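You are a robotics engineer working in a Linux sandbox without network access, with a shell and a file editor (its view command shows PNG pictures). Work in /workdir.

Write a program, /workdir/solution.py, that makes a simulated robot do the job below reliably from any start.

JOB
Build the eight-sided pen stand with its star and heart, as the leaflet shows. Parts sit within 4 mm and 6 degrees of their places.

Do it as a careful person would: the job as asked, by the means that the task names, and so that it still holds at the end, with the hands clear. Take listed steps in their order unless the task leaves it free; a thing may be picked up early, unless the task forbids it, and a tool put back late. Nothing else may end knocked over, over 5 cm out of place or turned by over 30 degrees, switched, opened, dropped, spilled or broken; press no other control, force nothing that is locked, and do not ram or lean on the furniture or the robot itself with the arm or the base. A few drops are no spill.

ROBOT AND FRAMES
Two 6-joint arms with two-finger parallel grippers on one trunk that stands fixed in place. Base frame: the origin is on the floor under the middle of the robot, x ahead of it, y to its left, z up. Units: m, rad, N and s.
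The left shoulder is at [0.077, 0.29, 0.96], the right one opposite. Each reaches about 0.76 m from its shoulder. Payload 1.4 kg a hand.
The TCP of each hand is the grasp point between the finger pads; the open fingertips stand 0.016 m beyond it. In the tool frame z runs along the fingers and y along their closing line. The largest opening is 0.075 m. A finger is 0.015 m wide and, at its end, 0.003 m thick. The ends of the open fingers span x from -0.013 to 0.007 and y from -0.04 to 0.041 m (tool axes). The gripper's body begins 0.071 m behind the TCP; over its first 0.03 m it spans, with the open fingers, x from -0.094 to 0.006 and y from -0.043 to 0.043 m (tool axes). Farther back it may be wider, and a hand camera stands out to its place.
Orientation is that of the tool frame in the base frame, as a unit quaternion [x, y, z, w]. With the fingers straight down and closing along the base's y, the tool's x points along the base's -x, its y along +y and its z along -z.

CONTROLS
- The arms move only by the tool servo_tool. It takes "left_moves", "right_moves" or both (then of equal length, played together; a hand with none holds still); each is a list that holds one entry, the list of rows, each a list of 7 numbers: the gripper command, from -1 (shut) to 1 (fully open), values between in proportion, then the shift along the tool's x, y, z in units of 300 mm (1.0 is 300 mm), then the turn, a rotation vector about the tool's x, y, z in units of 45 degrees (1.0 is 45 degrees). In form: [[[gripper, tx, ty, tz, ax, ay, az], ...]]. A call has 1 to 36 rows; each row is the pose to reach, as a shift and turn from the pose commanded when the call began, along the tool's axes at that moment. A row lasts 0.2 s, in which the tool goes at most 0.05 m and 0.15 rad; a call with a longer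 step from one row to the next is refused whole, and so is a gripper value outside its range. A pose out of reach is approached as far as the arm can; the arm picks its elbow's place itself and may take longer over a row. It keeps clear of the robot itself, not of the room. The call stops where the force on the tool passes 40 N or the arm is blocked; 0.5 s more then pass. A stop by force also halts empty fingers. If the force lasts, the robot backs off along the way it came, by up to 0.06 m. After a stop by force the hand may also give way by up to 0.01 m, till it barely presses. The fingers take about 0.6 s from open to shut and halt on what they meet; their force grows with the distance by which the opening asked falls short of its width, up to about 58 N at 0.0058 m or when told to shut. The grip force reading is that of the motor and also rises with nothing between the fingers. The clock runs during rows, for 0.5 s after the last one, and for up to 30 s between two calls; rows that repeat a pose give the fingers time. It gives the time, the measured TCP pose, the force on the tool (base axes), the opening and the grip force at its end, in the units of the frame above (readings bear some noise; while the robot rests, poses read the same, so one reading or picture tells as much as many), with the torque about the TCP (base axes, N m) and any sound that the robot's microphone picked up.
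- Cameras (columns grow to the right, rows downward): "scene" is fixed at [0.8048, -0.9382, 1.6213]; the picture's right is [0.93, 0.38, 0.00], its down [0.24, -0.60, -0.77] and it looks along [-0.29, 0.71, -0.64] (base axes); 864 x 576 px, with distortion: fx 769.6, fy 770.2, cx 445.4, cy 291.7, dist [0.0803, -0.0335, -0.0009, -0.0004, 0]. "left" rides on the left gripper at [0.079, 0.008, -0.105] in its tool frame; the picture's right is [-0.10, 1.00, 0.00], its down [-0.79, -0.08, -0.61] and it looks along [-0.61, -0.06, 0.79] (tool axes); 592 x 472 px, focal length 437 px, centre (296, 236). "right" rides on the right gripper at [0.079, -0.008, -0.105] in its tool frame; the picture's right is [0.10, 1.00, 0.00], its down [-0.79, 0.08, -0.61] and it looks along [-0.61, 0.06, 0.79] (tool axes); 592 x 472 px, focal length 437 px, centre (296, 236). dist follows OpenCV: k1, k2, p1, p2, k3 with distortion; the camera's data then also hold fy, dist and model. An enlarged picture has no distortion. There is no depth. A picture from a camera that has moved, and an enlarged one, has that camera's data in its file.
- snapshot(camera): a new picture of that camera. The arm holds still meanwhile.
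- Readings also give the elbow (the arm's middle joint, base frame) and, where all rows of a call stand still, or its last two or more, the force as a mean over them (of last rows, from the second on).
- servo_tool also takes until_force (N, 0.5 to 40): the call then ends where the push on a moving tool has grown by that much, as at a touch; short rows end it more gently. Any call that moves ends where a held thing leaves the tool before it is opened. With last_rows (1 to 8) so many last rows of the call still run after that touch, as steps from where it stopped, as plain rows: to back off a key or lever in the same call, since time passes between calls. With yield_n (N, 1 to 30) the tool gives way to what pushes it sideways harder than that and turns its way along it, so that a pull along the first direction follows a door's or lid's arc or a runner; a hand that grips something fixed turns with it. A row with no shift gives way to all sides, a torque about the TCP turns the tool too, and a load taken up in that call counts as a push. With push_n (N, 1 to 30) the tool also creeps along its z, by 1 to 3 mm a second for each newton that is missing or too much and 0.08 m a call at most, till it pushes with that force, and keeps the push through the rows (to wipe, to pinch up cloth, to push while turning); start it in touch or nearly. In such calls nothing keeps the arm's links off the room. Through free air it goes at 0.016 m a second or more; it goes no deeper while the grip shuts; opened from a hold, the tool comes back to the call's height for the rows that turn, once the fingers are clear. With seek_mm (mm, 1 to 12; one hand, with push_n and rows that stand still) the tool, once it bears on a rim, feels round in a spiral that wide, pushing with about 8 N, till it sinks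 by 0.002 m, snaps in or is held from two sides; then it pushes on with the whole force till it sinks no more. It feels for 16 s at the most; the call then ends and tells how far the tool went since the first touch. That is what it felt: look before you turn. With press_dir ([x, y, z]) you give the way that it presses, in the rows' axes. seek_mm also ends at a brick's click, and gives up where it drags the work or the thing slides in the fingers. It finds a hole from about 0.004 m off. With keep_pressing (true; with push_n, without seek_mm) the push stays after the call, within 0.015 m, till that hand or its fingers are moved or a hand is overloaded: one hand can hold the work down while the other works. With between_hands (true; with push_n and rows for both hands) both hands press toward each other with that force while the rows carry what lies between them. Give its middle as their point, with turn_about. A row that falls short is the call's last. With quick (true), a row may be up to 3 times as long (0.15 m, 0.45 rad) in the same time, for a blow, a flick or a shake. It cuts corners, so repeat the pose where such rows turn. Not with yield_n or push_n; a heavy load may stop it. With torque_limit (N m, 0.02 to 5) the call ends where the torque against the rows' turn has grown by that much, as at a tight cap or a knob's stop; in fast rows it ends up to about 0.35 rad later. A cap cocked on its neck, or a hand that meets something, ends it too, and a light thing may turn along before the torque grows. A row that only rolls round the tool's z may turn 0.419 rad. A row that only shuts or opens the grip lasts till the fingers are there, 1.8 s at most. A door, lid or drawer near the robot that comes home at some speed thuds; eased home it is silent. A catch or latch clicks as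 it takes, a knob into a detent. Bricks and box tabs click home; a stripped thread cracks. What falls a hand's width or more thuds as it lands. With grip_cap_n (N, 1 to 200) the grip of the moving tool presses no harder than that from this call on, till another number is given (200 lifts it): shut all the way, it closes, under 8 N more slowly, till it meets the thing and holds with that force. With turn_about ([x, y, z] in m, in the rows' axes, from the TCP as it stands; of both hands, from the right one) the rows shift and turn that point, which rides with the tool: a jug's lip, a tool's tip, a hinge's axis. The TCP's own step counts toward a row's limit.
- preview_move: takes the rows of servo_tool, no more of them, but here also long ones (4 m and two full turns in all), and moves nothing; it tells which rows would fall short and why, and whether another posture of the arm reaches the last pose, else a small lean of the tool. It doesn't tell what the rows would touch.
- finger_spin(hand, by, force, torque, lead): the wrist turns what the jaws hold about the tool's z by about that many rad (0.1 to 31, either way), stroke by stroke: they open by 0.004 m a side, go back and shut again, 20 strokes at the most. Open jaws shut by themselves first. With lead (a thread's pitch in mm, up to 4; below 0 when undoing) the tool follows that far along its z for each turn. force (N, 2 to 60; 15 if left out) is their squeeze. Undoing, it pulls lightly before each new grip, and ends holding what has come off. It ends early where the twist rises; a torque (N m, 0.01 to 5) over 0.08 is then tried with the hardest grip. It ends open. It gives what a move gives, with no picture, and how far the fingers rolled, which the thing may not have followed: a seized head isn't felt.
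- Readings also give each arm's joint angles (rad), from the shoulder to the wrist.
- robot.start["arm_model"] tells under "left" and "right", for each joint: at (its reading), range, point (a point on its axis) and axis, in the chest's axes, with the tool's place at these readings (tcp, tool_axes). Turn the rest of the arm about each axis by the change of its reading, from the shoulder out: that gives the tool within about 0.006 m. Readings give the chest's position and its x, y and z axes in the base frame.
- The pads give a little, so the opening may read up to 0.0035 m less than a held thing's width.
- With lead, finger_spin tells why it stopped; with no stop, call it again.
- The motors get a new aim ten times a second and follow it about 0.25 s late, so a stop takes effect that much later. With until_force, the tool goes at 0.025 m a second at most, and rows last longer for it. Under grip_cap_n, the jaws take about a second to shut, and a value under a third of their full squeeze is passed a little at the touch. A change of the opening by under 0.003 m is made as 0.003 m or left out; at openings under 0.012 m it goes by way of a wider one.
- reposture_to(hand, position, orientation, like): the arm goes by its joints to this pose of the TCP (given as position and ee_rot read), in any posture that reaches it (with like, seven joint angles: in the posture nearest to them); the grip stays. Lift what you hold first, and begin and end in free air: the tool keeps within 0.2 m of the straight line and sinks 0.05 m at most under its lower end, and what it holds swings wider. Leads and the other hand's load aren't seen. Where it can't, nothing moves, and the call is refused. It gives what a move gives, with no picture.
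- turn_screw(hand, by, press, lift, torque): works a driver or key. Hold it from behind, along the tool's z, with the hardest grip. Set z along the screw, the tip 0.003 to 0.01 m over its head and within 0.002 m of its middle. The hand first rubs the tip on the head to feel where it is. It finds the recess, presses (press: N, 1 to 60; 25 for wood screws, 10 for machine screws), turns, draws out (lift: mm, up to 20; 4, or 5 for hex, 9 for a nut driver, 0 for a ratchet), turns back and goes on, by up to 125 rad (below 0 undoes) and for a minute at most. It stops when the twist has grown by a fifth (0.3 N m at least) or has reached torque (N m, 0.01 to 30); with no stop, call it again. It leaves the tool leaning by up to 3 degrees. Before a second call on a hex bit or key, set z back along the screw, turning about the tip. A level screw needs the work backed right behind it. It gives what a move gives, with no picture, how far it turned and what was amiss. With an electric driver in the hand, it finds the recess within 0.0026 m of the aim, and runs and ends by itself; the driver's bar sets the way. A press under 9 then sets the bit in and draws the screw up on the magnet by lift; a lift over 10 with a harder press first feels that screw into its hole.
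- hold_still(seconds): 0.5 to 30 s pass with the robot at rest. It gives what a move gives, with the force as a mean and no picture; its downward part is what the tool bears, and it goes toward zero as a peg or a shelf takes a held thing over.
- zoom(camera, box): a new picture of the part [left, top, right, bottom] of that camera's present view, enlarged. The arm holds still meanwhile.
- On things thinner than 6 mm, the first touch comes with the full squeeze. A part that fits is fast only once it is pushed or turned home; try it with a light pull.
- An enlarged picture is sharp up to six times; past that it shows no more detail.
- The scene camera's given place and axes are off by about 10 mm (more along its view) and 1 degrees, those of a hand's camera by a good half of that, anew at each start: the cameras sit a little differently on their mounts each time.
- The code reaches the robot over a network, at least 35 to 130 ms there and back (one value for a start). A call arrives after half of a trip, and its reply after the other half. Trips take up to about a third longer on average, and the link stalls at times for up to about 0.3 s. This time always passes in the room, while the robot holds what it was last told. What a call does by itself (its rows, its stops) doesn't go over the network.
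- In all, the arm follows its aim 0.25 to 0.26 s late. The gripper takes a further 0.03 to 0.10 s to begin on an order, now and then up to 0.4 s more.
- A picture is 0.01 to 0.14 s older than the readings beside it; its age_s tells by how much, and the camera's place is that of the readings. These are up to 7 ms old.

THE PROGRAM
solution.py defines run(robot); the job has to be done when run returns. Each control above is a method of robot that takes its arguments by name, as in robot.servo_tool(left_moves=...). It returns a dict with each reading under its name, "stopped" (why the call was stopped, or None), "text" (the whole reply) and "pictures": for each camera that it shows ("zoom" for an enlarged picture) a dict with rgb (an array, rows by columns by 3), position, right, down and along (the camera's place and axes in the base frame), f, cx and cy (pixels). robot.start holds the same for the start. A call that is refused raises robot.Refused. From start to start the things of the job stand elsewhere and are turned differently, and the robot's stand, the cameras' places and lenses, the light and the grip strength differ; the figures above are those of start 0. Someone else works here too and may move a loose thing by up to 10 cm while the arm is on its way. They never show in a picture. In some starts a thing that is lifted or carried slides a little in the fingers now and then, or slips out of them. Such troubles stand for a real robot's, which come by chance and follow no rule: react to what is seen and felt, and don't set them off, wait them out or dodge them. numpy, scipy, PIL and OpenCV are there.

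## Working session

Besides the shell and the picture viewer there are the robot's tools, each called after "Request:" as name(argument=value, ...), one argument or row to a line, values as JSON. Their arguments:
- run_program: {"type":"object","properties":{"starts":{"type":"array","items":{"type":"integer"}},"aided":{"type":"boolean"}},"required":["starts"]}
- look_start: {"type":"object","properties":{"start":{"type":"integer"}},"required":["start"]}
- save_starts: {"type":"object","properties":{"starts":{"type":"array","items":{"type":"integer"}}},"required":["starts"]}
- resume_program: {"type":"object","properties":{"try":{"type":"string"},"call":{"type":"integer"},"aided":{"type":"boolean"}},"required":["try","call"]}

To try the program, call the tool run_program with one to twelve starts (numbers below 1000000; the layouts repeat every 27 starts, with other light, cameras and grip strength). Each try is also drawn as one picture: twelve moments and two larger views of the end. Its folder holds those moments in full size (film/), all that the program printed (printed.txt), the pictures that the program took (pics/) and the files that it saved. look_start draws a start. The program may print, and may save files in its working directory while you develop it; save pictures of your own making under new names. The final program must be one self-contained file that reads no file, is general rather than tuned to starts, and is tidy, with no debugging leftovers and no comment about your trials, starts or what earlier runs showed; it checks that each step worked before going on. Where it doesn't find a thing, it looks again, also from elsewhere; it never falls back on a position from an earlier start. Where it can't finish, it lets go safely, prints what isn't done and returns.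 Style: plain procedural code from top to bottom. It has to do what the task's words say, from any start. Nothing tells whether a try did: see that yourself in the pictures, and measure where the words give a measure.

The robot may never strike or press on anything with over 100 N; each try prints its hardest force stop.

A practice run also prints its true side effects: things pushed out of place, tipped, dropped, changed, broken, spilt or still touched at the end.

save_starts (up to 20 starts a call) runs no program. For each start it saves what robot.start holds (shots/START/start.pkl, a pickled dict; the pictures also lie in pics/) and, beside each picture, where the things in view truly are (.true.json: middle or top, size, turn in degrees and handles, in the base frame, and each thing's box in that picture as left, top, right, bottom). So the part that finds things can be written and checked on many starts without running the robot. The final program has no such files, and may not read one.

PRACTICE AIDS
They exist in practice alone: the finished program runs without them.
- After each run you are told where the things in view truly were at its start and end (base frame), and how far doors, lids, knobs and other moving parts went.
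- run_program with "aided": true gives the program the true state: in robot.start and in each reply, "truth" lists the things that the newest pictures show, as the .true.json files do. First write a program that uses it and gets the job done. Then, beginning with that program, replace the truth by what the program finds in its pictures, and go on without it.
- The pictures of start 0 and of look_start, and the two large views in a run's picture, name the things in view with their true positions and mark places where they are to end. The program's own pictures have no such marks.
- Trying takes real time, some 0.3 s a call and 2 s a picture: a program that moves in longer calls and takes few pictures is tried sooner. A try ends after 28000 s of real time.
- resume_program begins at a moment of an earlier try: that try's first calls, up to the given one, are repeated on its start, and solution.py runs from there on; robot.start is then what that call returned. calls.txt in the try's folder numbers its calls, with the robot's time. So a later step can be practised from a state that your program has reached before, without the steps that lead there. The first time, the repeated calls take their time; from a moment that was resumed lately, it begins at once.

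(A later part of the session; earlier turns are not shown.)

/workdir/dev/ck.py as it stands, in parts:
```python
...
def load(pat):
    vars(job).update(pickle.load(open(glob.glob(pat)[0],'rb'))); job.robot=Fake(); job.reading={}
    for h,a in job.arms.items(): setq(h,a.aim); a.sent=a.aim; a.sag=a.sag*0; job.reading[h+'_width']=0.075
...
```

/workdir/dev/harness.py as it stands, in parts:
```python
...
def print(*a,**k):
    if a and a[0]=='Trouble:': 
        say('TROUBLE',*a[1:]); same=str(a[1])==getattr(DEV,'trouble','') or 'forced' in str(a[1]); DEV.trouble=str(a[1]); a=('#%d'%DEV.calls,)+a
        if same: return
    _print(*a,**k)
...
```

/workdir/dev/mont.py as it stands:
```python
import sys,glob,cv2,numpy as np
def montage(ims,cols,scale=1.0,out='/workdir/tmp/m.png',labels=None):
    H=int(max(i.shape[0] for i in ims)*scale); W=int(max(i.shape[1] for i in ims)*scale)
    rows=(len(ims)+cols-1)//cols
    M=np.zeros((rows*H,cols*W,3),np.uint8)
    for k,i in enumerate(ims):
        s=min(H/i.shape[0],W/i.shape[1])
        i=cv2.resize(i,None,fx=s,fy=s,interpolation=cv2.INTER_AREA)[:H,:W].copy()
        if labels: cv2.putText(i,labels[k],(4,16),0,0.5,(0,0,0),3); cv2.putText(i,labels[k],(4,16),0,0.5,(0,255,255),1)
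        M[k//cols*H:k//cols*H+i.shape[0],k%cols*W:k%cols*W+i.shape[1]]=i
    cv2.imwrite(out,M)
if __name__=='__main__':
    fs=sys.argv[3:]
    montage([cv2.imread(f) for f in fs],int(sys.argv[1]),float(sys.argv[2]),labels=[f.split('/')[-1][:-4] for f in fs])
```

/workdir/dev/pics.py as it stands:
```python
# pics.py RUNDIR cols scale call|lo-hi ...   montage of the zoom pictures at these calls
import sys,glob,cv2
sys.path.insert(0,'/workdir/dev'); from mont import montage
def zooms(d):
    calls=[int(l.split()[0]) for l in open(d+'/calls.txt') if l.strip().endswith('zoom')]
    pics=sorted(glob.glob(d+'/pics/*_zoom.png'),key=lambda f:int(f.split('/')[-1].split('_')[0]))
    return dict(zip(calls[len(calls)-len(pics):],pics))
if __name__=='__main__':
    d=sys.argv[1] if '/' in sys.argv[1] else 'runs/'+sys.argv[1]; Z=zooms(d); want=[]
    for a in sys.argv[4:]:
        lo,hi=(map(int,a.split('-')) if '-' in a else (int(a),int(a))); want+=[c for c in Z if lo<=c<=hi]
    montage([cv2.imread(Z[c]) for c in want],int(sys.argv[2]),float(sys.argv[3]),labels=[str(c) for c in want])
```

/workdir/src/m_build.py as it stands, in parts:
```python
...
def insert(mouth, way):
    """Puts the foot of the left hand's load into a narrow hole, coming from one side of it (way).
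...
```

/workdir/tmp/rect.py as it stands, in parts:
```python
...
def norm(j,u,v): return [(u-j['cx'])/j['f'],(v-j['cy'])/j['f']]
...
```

View /workdir/tmp/m.png

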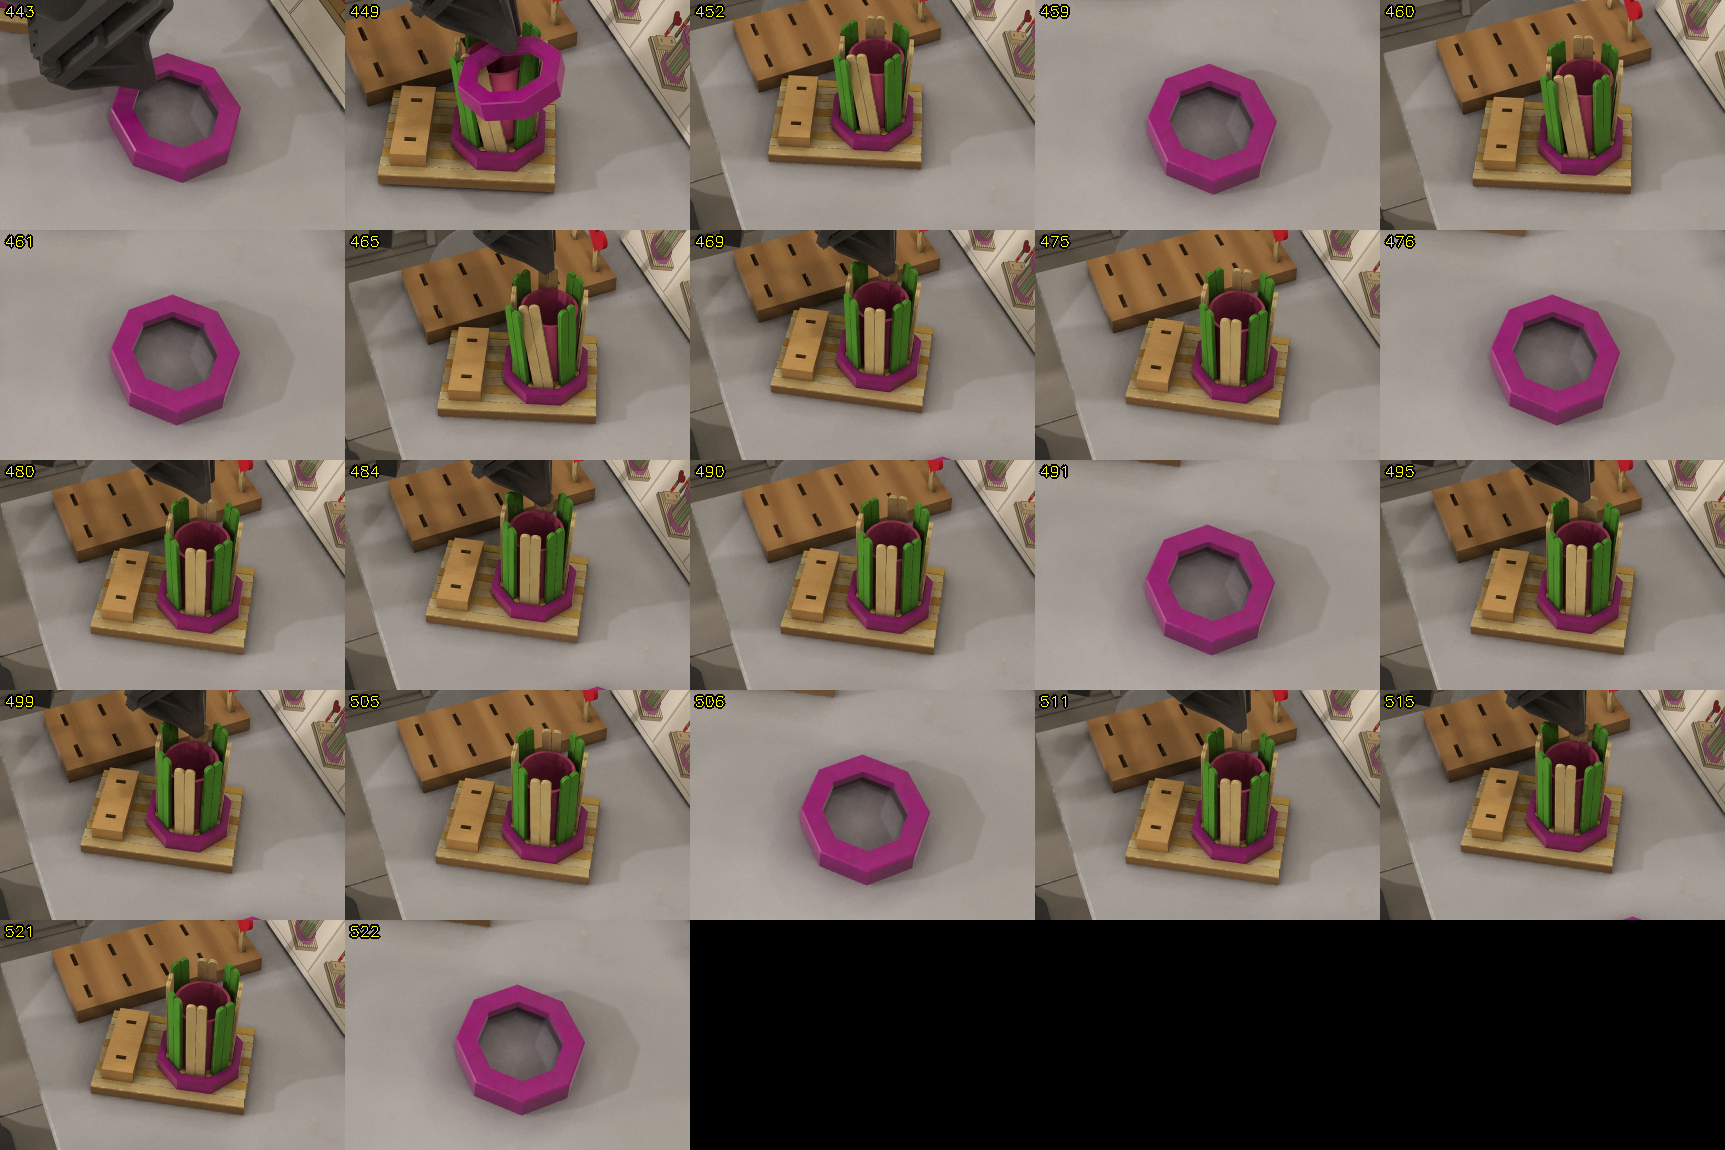

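```bash
cd /workdir && python3 - <<'EOF'
import sys,json,cv2,numpy as np
sys.path.insert(0,'dev')
from pics import zooms
from mont import montage
Z=zooms('runs/080_start360')
J={c:json.load(open(f.replace('.png','.json'))) for c,f in Z.items()}
print(J[449])
sc=[c for c in Z if np.linalg.norm(np.array(J[c]['position'])-np.array(J[449]['position']))<0.01]
print([c for c in sc if 300<c<460])
w=[c for c in sc if 335<c<453]
montage([cv2.imread(Z[c]) for c in w],7,0.29,labels=[str(c) for c in w])
EOF
```

```text
{'position': [0.7911, -0.5243, 1.4413], 'right': [0.9173, 0.3982, 0.0], 'down': [0.2674, -0.616, -0.741], 'along': [-0.2951, 0.6797, -0.6715], 'f': 2387.4, 'cx': 387.4, 'cy': -25.1, 'age_s': 0.113}
[301, 305, 311, 313, 317, 322, 326, 328, 331, 335, 339, 345, 346, 351, 356, 362, 363, 367, 373, 377, 384, 390, 393, 397, 399, 400, 404, 410, 412, 416, 419, 422, 428, 432, 436, 437, 438, 443, 449, 452, 459]
```

View /workdir/tmp/m.png

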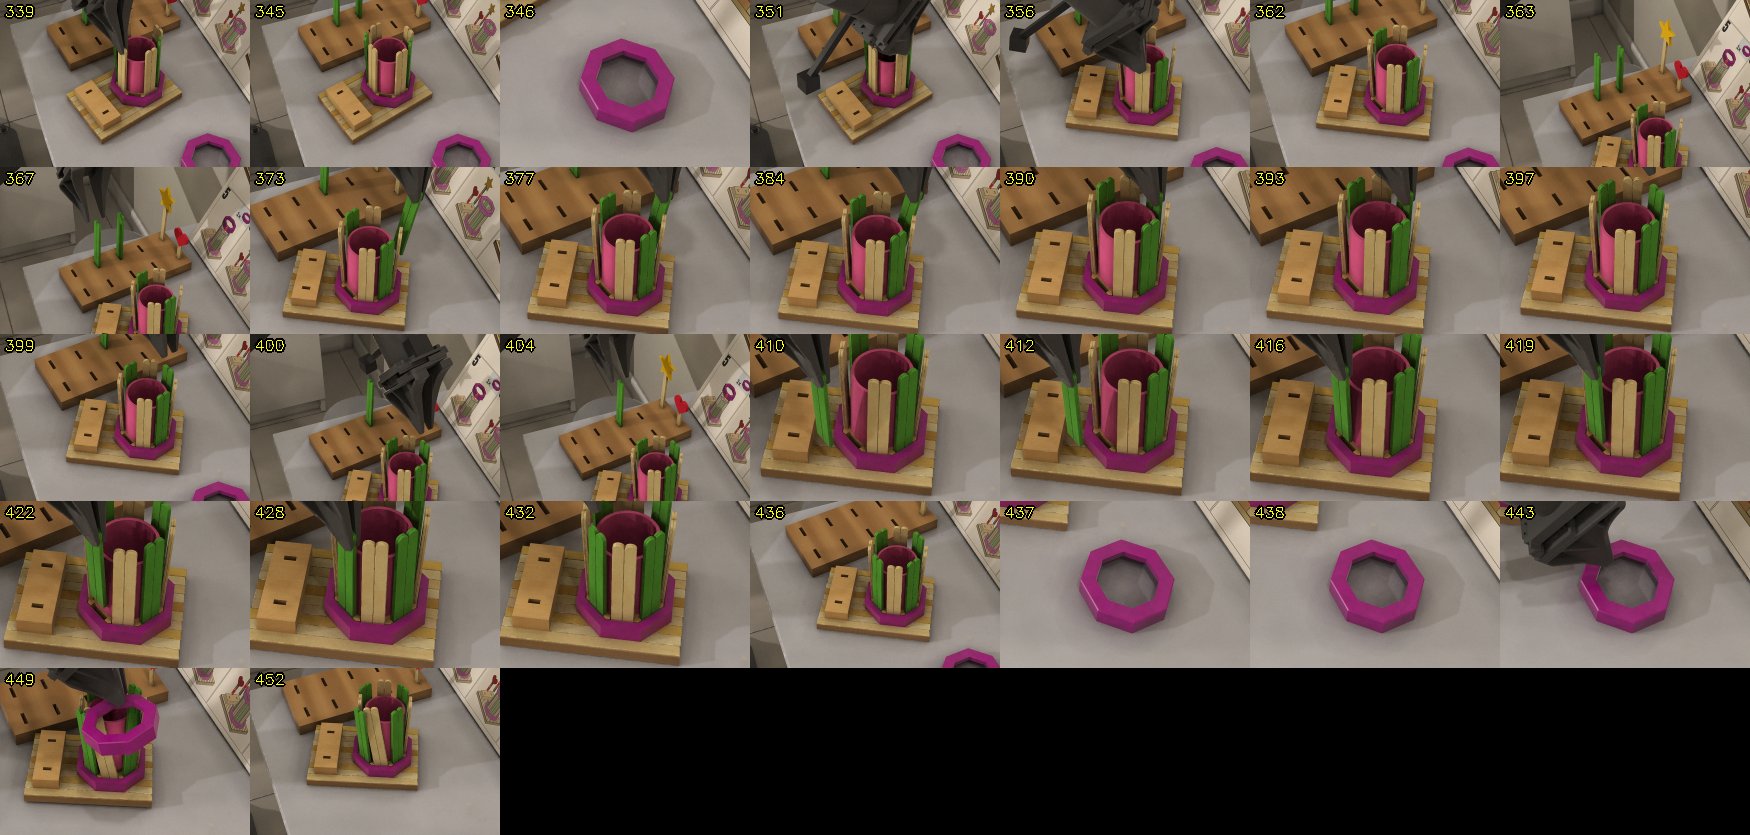

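```bash
cd /workdir && python3 - <<'EOF'
import sys,json,cv2,numpy as np
sys.path.insert(0,'dev')
from pics import zooms
from mont import montage
Z=zooms('runs/080_start360')
w=[436,443,449,452]
montage([cv2.imread(Z[c]) for c in w],2,0.9,labels=[str(c) for c in w])
EOF
grep -n "^def lower_onto" -B2 -A45 solution.py; grep -n "^def travel" -B95 -A50 solution.py
```

```text
1808-
1809-
1810:def lower_onto(seat, free):
1811-    """Lowers the right hand's load onto a seat, from the height (mm) at which it is free of it.
1812-
1813-    The rim goes down a little off the middle, so that the fingertip in it passes inside the staves' tops,
1814-    and by other amounts if it lands on them.
1815-    """
1816-    name = job.arms["right"].load
1817-    off_finger = carry(inv(job.arms["right"].hold), PAD) * (-1, -1, 0) * (name == "rim")
1818-
1819-    def at(height, sway=np.eye(4)):
1820-        return tool_for("right", lifted(target("right", seat), height * MM) @ sway)
1821-
1822-    park("left")
1823-    travel("right", raised("right", at(free), 0.03, 0))
1824-    measure_load("right", 8 * MM)
1825-    for share in (0.1, 0.1, 0.04, 0.1, 0.04, 0.0):
1826-        if tilt_of(at(0)) > 75 * DEG:
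1827-            raise Stuck(f"the {name} has turned in the fingers")
1828-        aside = pose(share * off_finger)
1829-        settle("right", at(free + 9))
1830-        measure_load("right", 3 * MM)
1831-        if np.hypot(*offset_from("right", seat)[:2]) > 2.5:
1832-            continue
1833-        if name == "rim":
1834-            sways = wobble()
1835-            step_through("right", at(free + 7, sways[0]), at(free - 3, sways[0]))
1836-            play("right", [joints_for("right", at(free - 3, sway))[0] for sway in sways])
1837-            step_through("right", at(free - 3, aside), pace=0.002)
1838-        step_through("right", at(free - 6, aside), pace=0.002)
1839-        if offset_from("right", seat)[2] > free - 2:
1840-            settle("right", at(free - 6, aside), tries=1)
1841-        if offset_from("right", seat)[2] < free - 2:
1842-            step_through("right", at(1, aside), at(-2), pace=0.002)
1843-            measure_load("right", 3 * MM)
1844-            down = offset_from("right", seat)[2] < 3 and not (name == "rim" and stave_outside(load_pose("right")))
1845-            if down and seat_load("right", seat, GRIPS[name][0] * MM):
1846-                return
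1847-        step_through("right", lifted(tool("right"), 0.012))
1848-    raise Stuck(f"the {name} does not go down on its seat")
1849-
1850-
1851-def insert(mouth, way):
1852-    """Puts the foot of the left hand's load into a narrow hole, coming from one side of it (way).
1853-
1854-    The part leans, lands with the low corner of its foot in the hole, and is pushed on till the rest follows.
1855-    It leans to that side as well, so that the fingertips pass the tops of its neighbours.
667-        far, turned = gap_between(tool(hand), goal)
668-        arm.sag = np.clip(arm.sag + 0.4 * (wanted - arm.aim), -0.04, 0.04)
669-        if max(far, 0.1 * turned) < within_mm * MM:
670-            return
671-
672-
673-def grip(hand, width, force=200, rows=4):
674-    """Sets the fingers' opening and the most that they squeeze. Gives the opening that they reach."""
675-    arm = job.arms[hand]
676-    arm.grip = float(np.clip(2 * width / FULL_OPENING - 1, -1, 1))
677-    send(hand, [arm.sent] * rows, grip_cap_n=force)
678-    return opening(hand)
679-
680-
681-# ---------------------------------------------------------------- keeping clear of things
682-
683-HULLS = dict(
684-    base=[prism(box(-104, 52, -52, 52), 0, 13, 0), prism(box(-94, -62, -42, 42), 0, 29, 0),
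685-          prism(circle(45.5, 8), 0, 29, 0), prism(circle(26, 8), 0, 41, 0)],
686-    holder=SHAPES["holder"], rim=[prism(circle(43.3, 8), 0, 18, 0)],
687-    liner=[prism(circle(29, 12), 0, 72, 0)], tipped=[prism(circle(29, 12), 0, 72, 0, ON_SIDE)],
688-    star=[prism(box(-5, 5, -2, 2), 0, 90, 0), prism(box(-26, 26, -2.5, 2.5), 88, 137, 0)],
689-    heart=[prism(box(-5, 5, -2, 2), 0, 45, 0), prism(box(-20, 20, -2.5, 2.5), 42, 77, 0)],
690-    **{kind: [prism(box(-10, 10, -2, 2), 0, 114, 0)] for kind in ("plain", "green", "stave")})
691-BLADE = [(15.5, -6), (8, -13), (0, -21), (-10, -31), (-20, -42), (-33, -60), (-44, -97)]
692-
693-
694-def hand_points(hand, width):
695-    """Points on the fingers, the gripper's body, the wrist and the camera, in the tool's axes."""
696-    points = [(x, side * (width / MM / 2 + thick), z) for z, edge in BLADE for side in (-1, 1)
697-              for x in np.linspace(edge, 5.5, int(2 - edge / 16)) for thick in (0, 3 + 0.33 * (15.5 - z))]
698-    points += [(x, y, z) for x in np.linspace(-97, 7, 6) for y in np.linspace(-43, 43, 5) for z in (-56, -85)]
699-    points += [(x, y, z) for x, y in circle(29, 8, (-44, 0)) for z in (-110, -135, -160, -190)]
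700-    points += [(x, -0.1 * x * SIDE[hand], -124) for x in range(0, 71, 10)]
701-    points += [(91, -9 * SIDE[hand], -121) + rot((0, -37.7 * DEG, 0)) @ spot for spot in product((-10, 0, 10), repeat=3)]
702-    return np.array(points) * MM
703-
704-
705-def hull_points(things):
706-    return np.vstack([carry(frame, hull["points"][::4]) for kind, frame in things for hull in HULLS[kind]])
707-
708-
709-def gaps_to(points, things):
710-    """How far each point is at least from the things."""
711-    gaps = np.full(len(points), 0.2)
712-    for kind, frame in things:
713-        for hull in HULLS[kind]:
714-            near = np.flatnonzero(np.linalg.norm(points - carry(frame, hull["middle"]), axis=1) < hull["radius"] + 0.05)
715-            planes = hull["planes"] @ inv(frame)
716-            gaps[near] = np.minimum(gaps[near], (points[near] @ planes[:, :3].T + planes[:, 3]).max(1))
717-    return gaps
718-
719-
720-def other_hand(hand):
721-    return "left" if hand == "right" else "right"
722-
723-
724-def things_of(names):
725-    return [(job.kinds[name], job.poses[name]) for name in names]
726-
727-
728-def standing(*but):
729-    """The names of the things whose place is known, apart from those in a hand."""
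730-    return [name for name in job.poses if name not in but and all(name != arm.load for arm in job.arms.values())]
731-
732-
733-def group_of(name):
734-    """A thing and what stands in it."""
735-    return [name] + [other for other in standing() if job.stands_in.get(other) == name]
736-
737-
738-def loaded_points(hand, width):
739-    arm = job.arms[hand]
740-    load = [hull_points([(job.kinds[arm.load], arm.hold)])] if arm.load else []
741-    return np.vstack([hand_points(hand, width)] + load)
742-
743-
744-def clearances(hand, frames, width, but=()):
745-    """For each tool pose, the least gap from the hand and its load to the things, the table and the other hand."""
746-    own = loaded_points(hand, width)
747-    points = np.vstack([carry(frame, own) for frame in frames])
748-    other = other_hand(hand)
749-    neighbour = cKDTree(carry(tool(other), loaded_points(other, opening(other))))
750-    gaps = np.minimum(gaps_to(points, things_of(standing(*but))), points[:, 2] - TABLE)
751-    gaps = np.minimum(gaps, neighbour.query(points, distance_upper_bound=0.08)[0] - 0.025)
752-    return gaps.reshape(len(frames), -1).min(1)
753-
754-
755-def raised(hand, frame, height, back):
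756-    """The pose lifted, and drawn toward the shoulder by back or by as much more as its reach asks."""
757-    inward = -turn(z=bearing(hand, frame[:3, 3]))[:3, 0]
758-    choices = [pose(height * UP + inward * (back + more)) @ frame for more in np.arange(0, 0.2, 0.01)]
759-    return next((choice for choice in choices if joints_for(hand, choice)[1] > 0.003), frame)
760-
761-
762:def travel(hand, goal, pace=0.04):
763-    """Goes to a pose in free air, over or round what is in the way."""
764-    arm = job.arms[hand]
765-    start, width = tool_at(hand, arm.aim), opening(hand)
766-    if joints_for(hand, goal)[1] < 0:
767-        raise Stuck(f"the {hand} hand cannot reach a pose that it needs")
768-    needed = min(0.02, clearances(hand, [start, goal], width).min() - 2 * MM)
769-    routes = []
770-    for level, back in [(0, 0)] + [(level, back) for back in (0, 0.06, 0.14) for level in (0.86, 0.9, 0.94, 0.98, 1.02)]:
771-        ends = [raised(hand, end, max(level - end[2, 3], 0), back) for end in (start, goal)]
772-        first, last = (joints_for(hand, end)[0] for end in ends)
773-        route = paced(hand, lambda part: first + part * (last - first), pace)
774-        if level:
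775-            route = straight(hand, arm.aim, ends[0], 0.6 * pace) + route + straight(hand, last, goal, 0.6 * pace)
776-        else:
777-            route = paced(hand, lambda part: arm.aim + part * (joints_for(hand, goal)[0] - arm.aim), pace)
778-        fine = [a + part * (b - a) for a, b in zip([arm.aim] + route, route) for part in (1 / 3, 2 / 3, 1)]
779-        routes.append((clearances(hand, [tool_at(hand, q) for q in fine], width).min(), route))
780-        if routes[-1][0] >= needed:
781-            break
782-    gap, route = max(routes, key=lambda entry: entry[0])
783-    if gap < min(needed, 4 * MM):
784-        raise Stuck(f"the {hand} hand finds no free way")
785-    play(hand, route)
786-
787-
788-# ---------------------------------------------------------------- looking, and learning the arms' errors
789-
790-FINGERTIPS = np.array([(4.5, -39.5, 16), (4.5, 40.5, 16)]) * MM
791-CLEAR_RAY = np.array([-np.sin(21 * DEG), 0, np.cos(21 * DEG)])
792-LEVEL = [0.02, 0.02, 1e-6, 1e-5, 1e-5, 10 * DEG]
793-KEY_COLOUR = dict(holder=WOOD, base=MAGENTA, rim=MAGENTA, liner=PINK, tipped=PINK, plain=PALE, green=GREEN, star=YELLOW, heart=RED)
794-PERIOD = dict(holder=2 * np.pi, base=2 * np.pi, rim=45 * DEG, liner=1 * DEG,
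795-              **dict.fromkeys(("tipped", "plain", "green", "star", "heart"), np.pi))
796-
797-
798-def camera_pose(camera):
799-    if camera == "scene":
800-        return job.scene_camera
801-    arm = job.arms[camera]
802-    return tool(camera) @ true_mount(arm.mount, arm.errors)
803-
804-
805-def darken_links(view):
806-    """Counts the arms' white links in a view as dark, like the rest of the robot. What shows beside them is spared."""
807-    links = np.zeros_like(view["classes"])
808-    for point in np.vstack([link_points(hand, joints(hand)) for hand in job.arms]):
809-        depth = carry(inv(view["camera"]), point)[2]
810-        if depth > 0.06:
811-            cv2.circle(links, project(view, point).astype(int).tolist(), int(0.055 * view["f"] / depth), 1, -1)
812-    beside_colour = cv2.dilate((view["classes"] > DARK).astype(np.uint8), np.ones((17, 17)))
```

View /workdir/tmp/m.png

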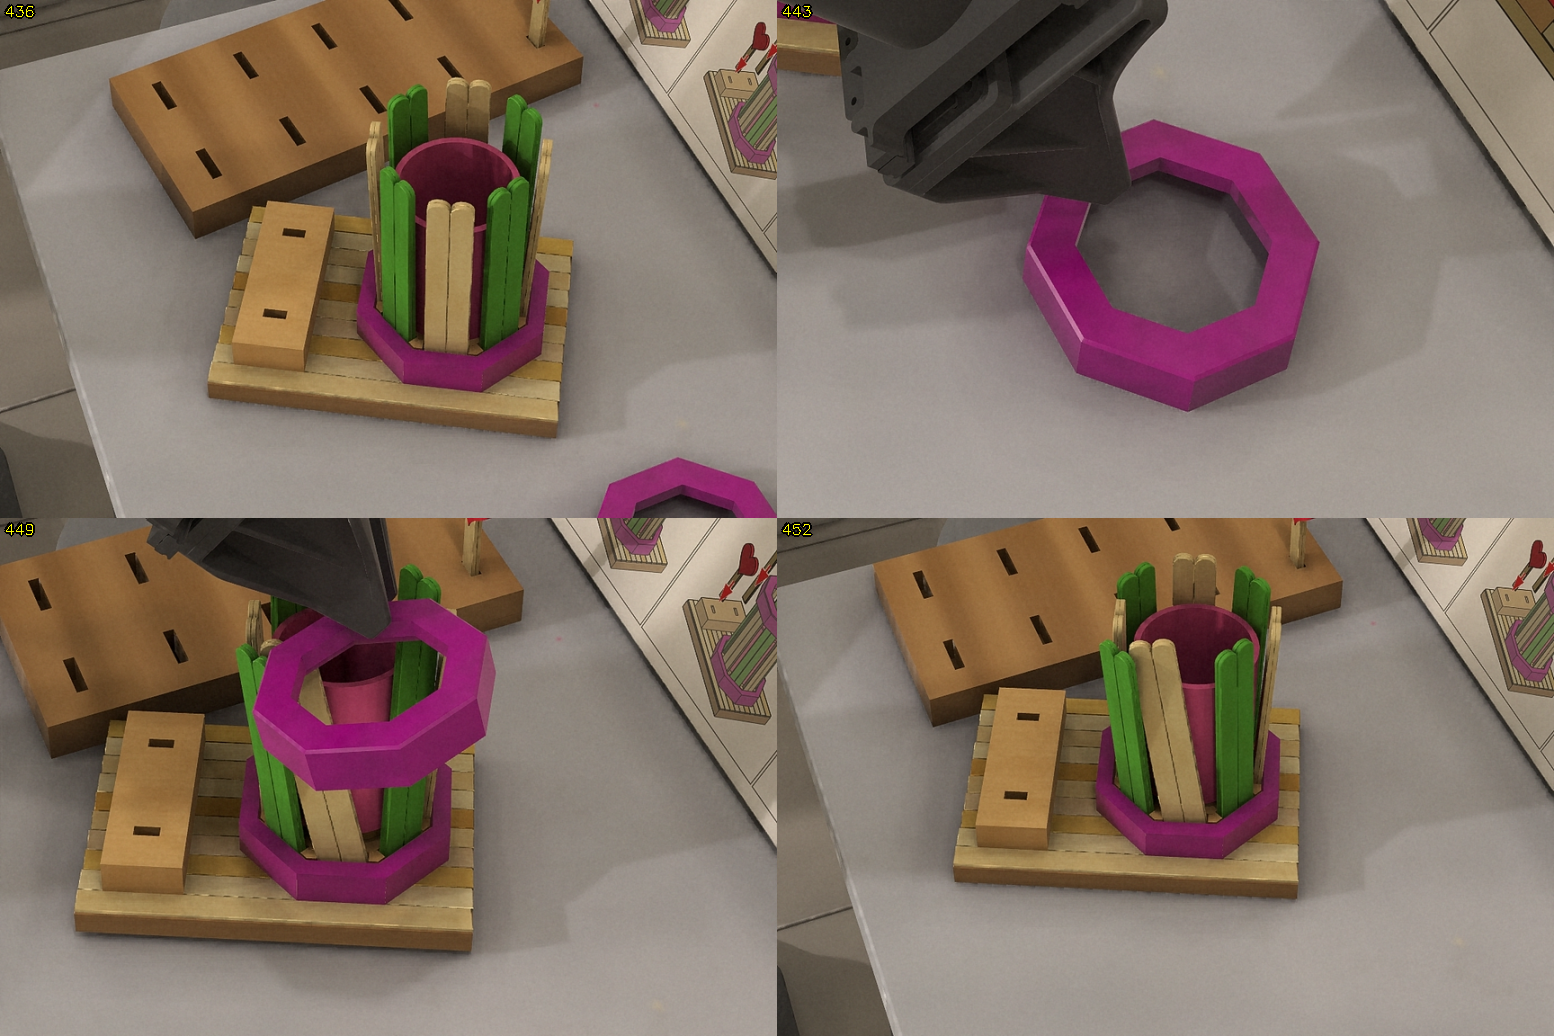

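```bash
cd /workdir && for d in runs/0[5-8]*/; do if [ -f $d/log.txt ]; then awk -v d=$d '/=====/{step=$0} /TROUBLE/{print d, step, "::", $0}' $d/log.txt; fi; done | cut -c1-170 | grep -i "rim" | head -40; echo; ls runs | cut -d_ -f1 | uniq -c | tail -32; for d in runs/07[4-9]*/ runs/080*/; do echo "$d $(grep -c Trouble $d/printed.txt) $(grep Trouble $d/printed.txt | sort | uniq -c | tr '\n' ';' | cut -c1-200)"; done | grep -v " 0 $"
```

```text
runs/059_start242/ #34 ===== 1 bring the base into reach 105s :: #45 TROUBLE the rim is not where it was
runs/075_start344/ #421 ===== 11 put on the rim 723s :: #441 TROUBLE the rim part is not where the right hand should hold it

      5 046
      7 047
      2 048
     10 049
      1 050
      1 051
     12 052
     12 053
      1 054
      1 055
      1 056
      1 057
      2 058
      8 059
      1 060
      6 061
     12 062
     12 063
      5 066
      2 067
      1 068
     12 069
     12 070
      1 071
      1 072
      2 073
      4 075
     12 076
      1 077
      4 078
      4 079
     12 080
runs/075_start344/ 1       1 #441 Trouble: the rim part is not where the right hand should hold it;
runs/075_start346/ 1       1 #68 Trouble: the right arm was stopped: stopped in row 10 (right hand): the held thing left the tool; the commanded pose is now the measured one;
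runs/076_start348/ 1       1 Trouble: the base is not where it was;
runs/076_start350/ 1       1 Trouble: the rim is not where it was;
runs/076_start351/ 1       1 Trouble: the rim is not where it was;
runs/076_start356/ 1       1 Trouble: the rim is not where it was;
runs/076_start357/ 1       1 Trouble: the liner is not where it was;
runs/076_start359/ 8       1 Trouble: the liner is not where it was;      7 Trouble: there is no place in reach for the liner;
runs/078_start22/ 1       1 #49 Trouble: the right hand missed the liner part;
runs/078_start31/ 5       1 #109 Trouble: the right arm was stopped: stopped in row 20 (right hand): the held thing left the tool; the commanded pose is now the measured one;      1 #145 Trouble: the right arm was stoppe
runs/078_start47/ 5       1 #110 Trouble: the right hand missed the base part;      1 #172 Trouble: the right hand missed the liner part;      1 #194 Trouble: there is no place in reach for the liner;      1 #64 Trouble:
runs/078_start7/ 5       1 #113 Trouble: the right arm was stopped: stopped in row 4 (right hand): the held thing left the tool; the commanded pose is now the measured one;      1 #137 Trouble: there is no place in reac
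runs/079_start0/ 3       1 #48 Trouble: the right arm was stopped: stopped in row 1 (right hand): the held thing left the tool; the commanded pose is now the measured one;      1 #65 Trouble: the right arm was stopped: 
runs/079_start14/ 2       1 #46 Trouble: the right hand missed the base part;      1 #77 Trouble: the right arm was stopped: stopped in row 5 (right hand): the held thing left the tool; the commanded pose is now the meas
runs/079_start3/ 1       1 #46 Trouble: the right arm was stopped: stopped in row 4 (right hand): the held thing left the tool; the commanded pose is now the measured one;
runs/079_start8/ 2       1 #48 Trouble: the right hand missed the base part;      1 #64 Trouble: the right arm was stopped: stopped in row 4 (right hand): the held thing left the tool; the commanded pose is now the meas
runs/080_start360/ 6       4 Trouble: the base does not get to its place;      1 Trouble: the base is not where it was;      1 Trouble: the rim part is not where the right hand should hold it;
runs/080_start367/ 1       1 Trouble: the base is not where it was;
runs/080_start369/ 2       1 Trouble: the base is not where it was;      1 Trouble: the star part sits crooked;
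```

```bash
cd /workdir && sed -n 590,672p solution.py; cat dev/dry.py | head -60; ls dev tmp | head -120
```

```text
        steps = [inv(forward(hand, arm.sent)) @ forward(hand, q) for q in commands[:36]]
        count = next((k for k, step in enumerate(steps) if np.linalg.norm(rotvec(step)) > 2.6), len(steps))
        rows = [[float(x) for x in (arm.grip, *step[:3, 3] / 0.3, *rotvec(step) / (45 * DEG))] for step in steps[:count]]
        reply = call("servo_tool", **{hand + "_moves": [rows]}, **options)
        arm.sent, commands = commands[count - 1], commands[count:]
        if reply["stopped"] or "out of reach" in reply["text"]:
            for each in job.arms if reply["stopped"] else [hand]:
                job.arms[each].aim = job.arms[each].sent = joints(each)
            if "left the tool" in reply["text"]:
                arm.load = None
            raise Stuck(f"the {hand} arm was stopped: {reply['stopped'] or 'out of reach'}")


def play(hand, path):
    """Moves along joint angles, each joint led by what its friction holds back."""
    arm = job.arms[hand]
    lead, commands = arm.sent - arm.sag - arm.aim, []
    for q in path:
        lead = np.clip(lead + np.clip(4 * (q - arm.aim), -0.6 * LAG, 0.6 * LAG), -LAG, LAG)
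        commands.append(q + lead + arm.sag)
        arm.aim = q
    send(hand, commands)


def eased(count):
    return (1 - np.cos(np.pi * np.arange(1, count + 1) / count)) / 2


def gap_between(first, second):
    return np.linalg.norm((second - first)[:3, 3]), np.linalg.norm(rotvec(inv(first) @ second))


def between(first, second, part):
    return pose(first[:3, 3] + part * (second - first)[:3, 3], first[:3, :3] @ rot(part * rotvec(inv(first) @ second)))


def paced(hand, curve, pace):
    """Joint angles along a curve (from 0 to 1), eased, with at most pace (m) or 3 * pace (rad) a row."""
    frames = [forward(hand, curve(part)) for part in np.linspace(0, 1, 21)]
    fastest = max(max(far, turned / 3) for far, turned in map(gap_between, frames, frames[1:])) * 20
    return [curve(part) for part in eased(max(2, int(np.ceil(fastest * np.pi / 2 / pace))))]


def straight(hand, start, goal, pace):
    first = tool_at(hand, start)
    return paced(hand, lambda part: joints_for(hand, between(first, goal, part))[0], pace)


def step_through(hand, *goals, pace=0.003):
    """Moves through these poses in short, even steps."""
    start, path = tool_at(hand, job.arms[hand].aim), []
    for goal in goals:
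        far, turned = gap_between(start, goal)
        count = max(3, int(np.ceil(max(far, turned / 3) / pace)))
        path += [joints_for(hand, between(start, goal, (k + 1) / count))[0] for k in range(count)]
        start = goal
    play(hand, path)


def nudge(hand, goal):
    """Moves to a nearby pose from where the tool has really got to."""
    job.arms[hand].aim = joints(hand)
    step_through(hand, goal, pace=0.002)


def shaken(q, strength=1.0, count=18):
    """Commands that wiggle ever less about a posture, so that the joints' friction doesn't hold them off it."""
    return [q + SHAKE * strength * (-1) ** k * (1 - k / count) for k in range(count + 1)]


def settle(hand, goal, within_mm=1.5, tries=2):
    """Brings the tool to a nearby pose in spite of the friction."""
    arm = job.arms[hand]
    wanted = joints_for(hand, goal)[0]
    for _ in range(tries):
        send(hand, [q + arm.sag for q in straight(hand, arm.aim, goal, 0.012) + shaken(wanted)])
        arm.aim = joints(hand)
        far, turned = gap_between(tool(hand), goal)
        arm.sag = np.clip(arm.sag + 0.4 * (wanted - arm.aim), -0.04, 0.04)
        if max(far, 0.1 * turned) < within_mm * MM:
            return


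# dry run of the planning on saved layouts, with ideal arms and no vision
exec(open('dev/lib.py').read())
class Fake:
    class Refused(Exception): pass
NOTE=[]; CNT=[0,0]
def setq(hand,q):
    T=forward(hand,q); job.reading[hand+'_position']=T[:3,3]; job.reading[hand+'_ee_rot']=Rotation.from_matrix(T[:3,:3]).as_quat()
def send(hand,commands,**o):
    a=job.arms[hand]; CNT[0]+=1+len(commands)//37; CNT[1]+=len(commands)
    prev=a.sent
    for q in commands:
        f,t=gap_between(forward(hand,prev),forward(hand,q))
        if f>.05 or t>.15: NOTE.append('LONG %.3f %.2f'%(f,t))
        if q[2]<0.27 or (q<JOINT_LOW).any() or (q>JOINT_HIGH).any(): 
            import traceback; m='LIMIT(%s %s)'%([f.name for f in traceback.extract_stack()][-4:-2],np.flatnonzero((q<JOINT_LOW)|(q>JOINT_HIGH)))
            if m not in NOTE: NOTE.append(m)
        prev=q
    a.sent=commands[-1]; setq(hand,a.sent)
LAG=LAG*0
def grip(hand,width,force=200,rows=4):
    CNT[0]+=1
    job.reading[hand+'_width']=width if width else W[0]; job.arms[hand].grip=2*width/FULL_OPENING-1; return opening(hand)
def camgap(hand,grasp,name):
    own=hand_points(hand,0.03); own=own[own[:,0]>0.03]; g=min(gaps_to(carry(lifted(grasp,h),own),things_of(standing(name))).min() for h in (0,0.02,0.04,0.06,0.08))
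    return '(c%.0f)'%(g/MM) if g<0.015 else ''
_cg=choose_grasp
def choose_grasp(hand,name,spot):
    g=_cg(hand,name,spot)
    if g is not None:
        kind=job.kinds[name]; width,lean=GRIPS[kind][0]*MM,STICKS[kind][2]*DEG if kind in STICKS else 0
        hold=inv(g)@as_taken(name,g); place=facing(hand,name,hold,spot); P=[g,lifted(g,0.03)]+[x@inv(hold) for x in (place,lifted(place,0.02),lifted(place,0.035)@turn(y=lean))]
        sl=min(joints_for(hand,f)[1] for f in P); gp=min(clearances(hand,P[:2],width,[name]).min(),clearances(hand,P[2:],width,[name]+(group_of('base') if name in STAVES else [])).min())
        if sl<0.010 or gp<0.004: NOTE.append('[%s t%.0f s%.0f g%.0f]'%(name,tilt_of(g)/DEG,sl/MM,gp/MM))
    return g
W=[0]; _pinch=pinch
def pinch(hand,name,grasp,wide,width,force):
    W[0]=width; NOTE.append('%s:%d/%d'%(name.replace('stave ','s')[:4],round(np.arccos(-grasp[2,2])/DEG),round(wrap(heading_of(grasp)-bearing(hand,grasp[:3,3]))/DEG))+('e' if width==0.019 else '')+camgap(hand,grasp,name)); _pinch(hand,name,grasp,wide,width,force)
def refit(*a,**k): return True
def is_in_place(n): return True
def measure(hand,name,frame,*a): return frame
def stave_outside(r): return False
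_sa=set_aside
def set_aside(name,path): NOTE.append('ASIDE'); _sa(name,path); NOTE.append('->%.2f,%.2f'%tuple(job.poses[name][:2,3]))
_sb=slide_base
PATHS=[]
def slide_base(c,path): PATHS.append(path); _sb(c,path)
ims=[]
for s in map(int,sys.argv[1:]) if sys.argv[1:] else range(20):
    t0=time.time(); NOTE.clear(); PATHS.clear(); CNT[:]=[0,0]
    tr=truth_of(s); TT=true_things(tr); T=dict(TT); H=T['holder']
    st=pickle.load(open(f'shots/{s}/start.pkl','rb')); pic=st['pictures']['scene']
    r=Fake(); r.start=st; begin(r)
    for f in sorted(glob.glob('runs/0[3-6]*/ck_*_s1.pkl'),reverse=True):
        if int(f.split('/')[1].split('start')[1])%27==s%27:
            ck=pickle.load(open(f,'rb'))
            d=np.mean([T[n][:3,3]-ck['poses'][n][:3,3] for n in ('base','liner','rim')],0)
            for h,a in ck['arms'].items(): job.arms[h].errors[:6]=a.errors[:6]; job.arms[h].errors[12:]=a.errors[12:]; job.arms[h].errors[12:14]+=d[:2]
            break
    v=make_view(pic,white_of(pic['rgb'])); aim_camera(v,TT,[],0.05); aim_camera(v,TT,[],0.01); job.room=map_table(v,TT)
    names=['holder','star','heart']+STAVES
dev:
base0.py
build.py
ck.py
dry.py
ed.py
errs.py
geo1.py
geo2.py
geo3.py
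harness.py
kin.py
kp.py
lib.py
mont.py
pics.py
replay.py
shares.py
sub.py
sum.py
t1.py
taps.py
z1.py
zc.py

tmp:
a.png
a.py
b.png
b.py
boss.py
c.py
c344.py
cal1.py
cal12.pkl
cal2.py
cal3.py
cams.py
carry.py
cnt.py
col.py
dev_v5.py
drop.py
drops.py
dry0.txt
dry1.txt
dry2.txt
dry3.txt
dryA.txt
dryB.txt
dry_0.txt
dry_12.txt
dry_14.txt
dry_16.txt
dry_345.txt
dry_4.txt
dry_7.txt
dry_8.txt
e.py
e1.py
err12.pkl
exp242.py
exp49.py
exp_short.py
f.py
force_drop.py
fr.py
g.pkl
geo.py
hand.py
hid.py
hid2.py
ins.py
judge.py
judge2.py
keep.py
leaflet.png
lean.py
lg.sh
limits.py
links.py
m.png
m1.png
mm.py
moved.py
mv.py
nk.py
o.py
oor.py
pp.py
probe.py
reach.py
rect.py
rel.py
sag.py
sag2.py
sag3.py
seq.py
src_ctx3
src_v4
t.py
t1.py
t2.py
t3.py
t4.py
t5.py
t6.py
tip.py
tipdrop.py
tries.py
views.py
why.py
wr.py
x1.py
x2.py
x3.py
x4.py
x5.py
```

```bash
cd /workdir && cat > solution.py <<'EOF'
def run(robot):
    r = robot.hold_still(seconds=0.5)
    print({k: r[k] for k in r if k.startswith('right_')})
    r = robot.snapshot(camera="scene")
    t = r['truth']; t = t.get('things', t) if isinstance(t, dict) else t
    for x in t:
        print(x['name'], x['centre'], x['yaw'], x.get('tilt'), x.get('foot_top_z'))
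    robot.snapshot(camera="right")
EOF
```

```text
(no output)
```

Request:
resume_program(
  try="080_start360",
  call=447,
  aided=true,
)

```text
start 360: the program ran to its end; ended at 756 s after 3 calls; force stops 0; side effects: ps rim is still touched; picture: runs/081_start360/film.png
truly, at the start (base frame, m): pen stand base middle [0.637, 0.027, 0.76], turned 40.0 degrees; card liner middle [0.511, -0.076, 0.776], turned 21.0 degrees; eight-sided rim middle [0.734, -0.084, 0.749], turned 47.0 degrees; card star middle [0.525, 0.209, 0.814], turned -37.0 degrees; card heart middle [0.571, 0.172, 0.784], turned -37.0 degrees; plain stave middle [0.414, 0.056, 0.803], turned -37.0 degrees; green stave middle [0.441, 0.093, 0.803], turned -37.0 degrees; plain stave middle [0.484, 0.061, 0.803], turned -37.0 degrees; green stave middle [0.457, 0.024, 0.803], turned -37.0 degrees; plain stave middle [0.512, 0.097, 0.803], turned -37.0 degrees; green stave middle [0.469, 0.13, 0.803], turned -37.0 degrees; plain stave middle [0.496, 0.167, 0.803], turned -37.0 degrees; green stave middle [0.54, 0.134, 0.803], turned -37.0 degrees; stave holder middle [0.489, 0.111, 0.75], turned -37.0 degrees
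truly, at the end (base frame, m): pen stand base middle [0.572, -0.017, 0.76], turned 16.0 degrees; card liner middle [0.597, -0.011, 0.806], turned -18.0 degrees; eight-sided rim middle [0.716, -0.099, 0.771], turned 27.0 degrees; card star middle [0.525, 0.211, 0.814], turned -37.0 degrees; card heart middle [0.571, 0.172, 0.784], turned -37.0 degrees; plain stave middle [0.607, -0.042, 0.811], turned -164.0 degrees; green stave middle [0.614, 0.019, 0.811], turned -29.0 degrees; plain stave middle [0.63, -0.001, 0.811], turned -74.0 degrees; green stave middle [0.625, -0.025, 0.811], turned -119.0 degrees; plain stave middle [0.565, -0.02, 0.811], turned -74.0 degrees; green stave middle [0.582, -0.039, 0.811], turned -29.0 degrees; plain stave middle [0.588, 0.022, 0.811], turned -164.0 degrees; green stave middle [0.568, 0.006, 0.811], turned -119.0 degrees; pen stand leaflet middle [0.781, 0.163, 0.873], turned -45.0 degrees; stave holder middle [0.488, 0.112, 0.75], turned -37.0 degrees; roof half middle [0.902, -0.314, 0.755], turned -135.0 degrees
{'right_position': [0.6971, -0.071, 0.7829], 'right_ee_rot': [-0.208, 0.878, 0.099, 0.419], 'right_ft_force': [0.1, 0.4, -2.1], 'right_mean force': [0.99, 0.41, -1.97], 'right_torque': [0.01, -0.01, 0.01], 'right_width': 0.012, 'right_grasp_force': 27.7, 'right_joint angles': [0.325, 1.302, 0.0, 0.756, 0.199, 1.463, -0.091], 'right_elbow': [0.3199, -0.213, 1.0301]}
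pen stand base [0.572, -0.017, 0.76] 16.0 0 [0.74, 0.781]
card liner [0.597, -0.011, 0.806] -18.0 0 [0.77, 0.842]
eight-sided rim [0.716, -0.099, 0.771] 27.0 3 [0.761, 0.782]
card star [0.525, 0.211, 0.814] -37.0 5 [0.746, 0.883]
card heart [0.571, 0.172, 0.784] -37.0 3 [0.746, 0.823]
plain stave [0.607, -0.042, 0.811] -164.0 2 [0.754, 0.868]
green stave [0.614, 0.019, 0.811] -29.0 3 [0.754, 0.868]
plain stave [0.63, -0.001, 0.811] -74.0 3 [0.754, 0.868]
green stave [0.625, -0.025, 0.811] -119.0 0 [0.754, 0.868]
plain stave [0.565, -0.02, 0.811] -74.0 3 [0.754, 0.868]
green stave [0.582, -0.039, 0.811] -29.0 1 [0.754, 0.868]
plain stave [0.588, 0.022, 0.811] -164.0 3 [0.754, 0.868]
green stave [0.568, 0.006, 0.811] -119.0 3 [0.754, 0.868]
pen stand leaflet [0.781, 0.163, 0.873] -45.0 0 [0.74, 1.005]
stave holder [0.488, 0.112, 0.75] -37.0 0 [0.74, 0.76]
roof half [0.902, -0.314, 0.755] -135.0 0 [0.74, 0.77]
```

```bash
cd /workdir && head -12 solution.py && ls runs | tail -3
```

```text
def run(robot):
    r = robot.hold_still(seconds=0.5)
    print({k: r[k] for k in r if k.startswith('right_')})
    r = robot.snapshot(camera="scene")
    t = r['truth']; t = t.get('things', t) if isinstance(t, dict) else t
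    for x in t:
        print(x['name'], x['centre'], x['yaw'], x.get('tilt'), x.get('foot_top_z'))
    robot.snapshot(camera="right")
080_start370
080_start371
081_start360
```

Request:
resume_program(
  try="080_start360",
  call=448,
  aided=true,
)

```text
start 360: the program ran to its end; ended at 760 s after 3 calls; force stops 0; side effects: ps rim is still touched; picture: runs/082_start360/film.png
truly, at the start (base frame, m): pen stand base middle [0.637, 0.027, 0.76], turned 40.0 degrees; card liner middle [0.511, -0.076, 0.776], turned 21.0 degrees; eight-sided rim middle [0.734, -0.084, 0.749], turned 47.0 degrees; card star middle [0.525, 0.209, 0.814], turned -37.0 degrees; card heart middle [0.571, 0.172, 0.784], turned -37.0 degrees; plain stave middle [0.414, 0.056, 0.803], turned -37.0 degrees; green stave middle [0.441, 0.093, 0.803], turned -37.0 degrees; plain stave middle [0.484, 0.061, 0.803], turned -37.0 degrees; green stave middle [0.457, 0.024, 0.803], turned -37.0 degrees; plain stave middle [0.512, 0.097, 0.803], turned -37.0 degrees; green stave middle [0.469, 0.13, 0.803], turned -37.0 degrees; plain stave middle [0.496, 0.167, 0.803], turned -37.0 degrees; green stave middle [0.54, 0.134, 0.803], turned -37.0 degrees; stave holder middle [0.489, 0.111, 0.75], turned -37.0 degrees
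truly, at the end (base frame, m): pen stand base middle [0.545, -0.002, 0.76], turned 20.0 degrees; card liner middle [0.569, 0.01, 0.808], turned -12.0 degrees; eight-sided rim middle [0.599, -0.018, 0.895], turned 16.0 degrees; card star middle [0.524, 0.212, 0.814], turned -44.0 degrees; card heart middle [0.563, 0.165, 0.784], turned -44.0 degrees; plain stave middle [0.57, -0.021, 0.816], turned -159.0 degrees; green stave middle [0.583, 0.038, 0.811], turned -25.0 degrees; plain stave middle [0.601, 0.019, 0.811], turned -70.0 degrees; green stave middle [0.597, 0.0, 0.814], turned -115.0 degrees; plain stave middle [0.54, -0.004, 0.811], turned -70.0 degrees; green stave middle [0.552, -0.024, 0.811], turned -25.0 degrees; plain stave middle [0.558, 0.039, 0.811], turned -160.0 degrees; green stave middle [0.538, 0.021, 0.811], turned -115.0 degrees; stave holder middle [0.475, 0.117, 0.75], turned -44.0 degrees; pen stand leaflet middle [0.781, 0.163, 0.873], turned -45.0 degrees
{'right_position': [0.5801, 0.0097, 0.9038], 'right_ee_rot': [-0.122, 0.885, 0.035, 0.447], 'right_ft_force': [0.0, -1.0, -1.9], 'right_mean force': [-0.66, -0.79, -2.33], 'right_torque': [-0.03, -0.04, 0.01], 'right_width': 0.012, 'right_grasp_force': 27.5, 'right_joint angles': [0.609, 0.773, 0.0, 1.295, 0.18, 1.881, 0.183], 'right_elbow': [0.2281, -0.183, 1.149]}
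pen stand base [0.545, -0.002, 0.76] 20.0 0 [0.74, 0.781]
card liner [0.569, 0.01, 0.808] -12.0 5 [0.769, 0.847]
eight-sided rim [0.599, -0.018, 0.895] 16.0 16 [0.873, 0.917]
card star [0.524, 0.212, 0.814] -44.0 6 [0.746, 0.883]
card heart [0.563, 0.165, 0.784] -44.0 0 [0.746, 0.823]
plain stave [0.57, -0.021, 0.816] -159.0 12 [0.758, 0.874]
green stave [0.583, 0.038, 0.811] -25.0 3 [0.754, 0.868]
plain stave [0.601, 0.019, 0.811] -70.0 3 [0.754, 0.868]
green stave [0.597, 0.0, 0.814] -115.0 7 [0.756, 0.871]
plain stave [0.54, -0.004, 0.811] -70.0 0 [0.754, 0.868]
green stave [0.552, -0.024, 0.811] -25.0 6 [0.754, 0.869]
plain stave [0.558, 0.039, 0.811] -160.0 3 [0.754, 0.868]
green stave [0.538, 0.021, 0.811] -115.0 3 [0.754, 0.868]
stave holder [0.475, 0.117, 0.75] -44.0 0 [0.74, 0.76]
pen stand leaflet [0.781, 0.163, 0.873] -45.0 0 [0.74, 1.005]
```

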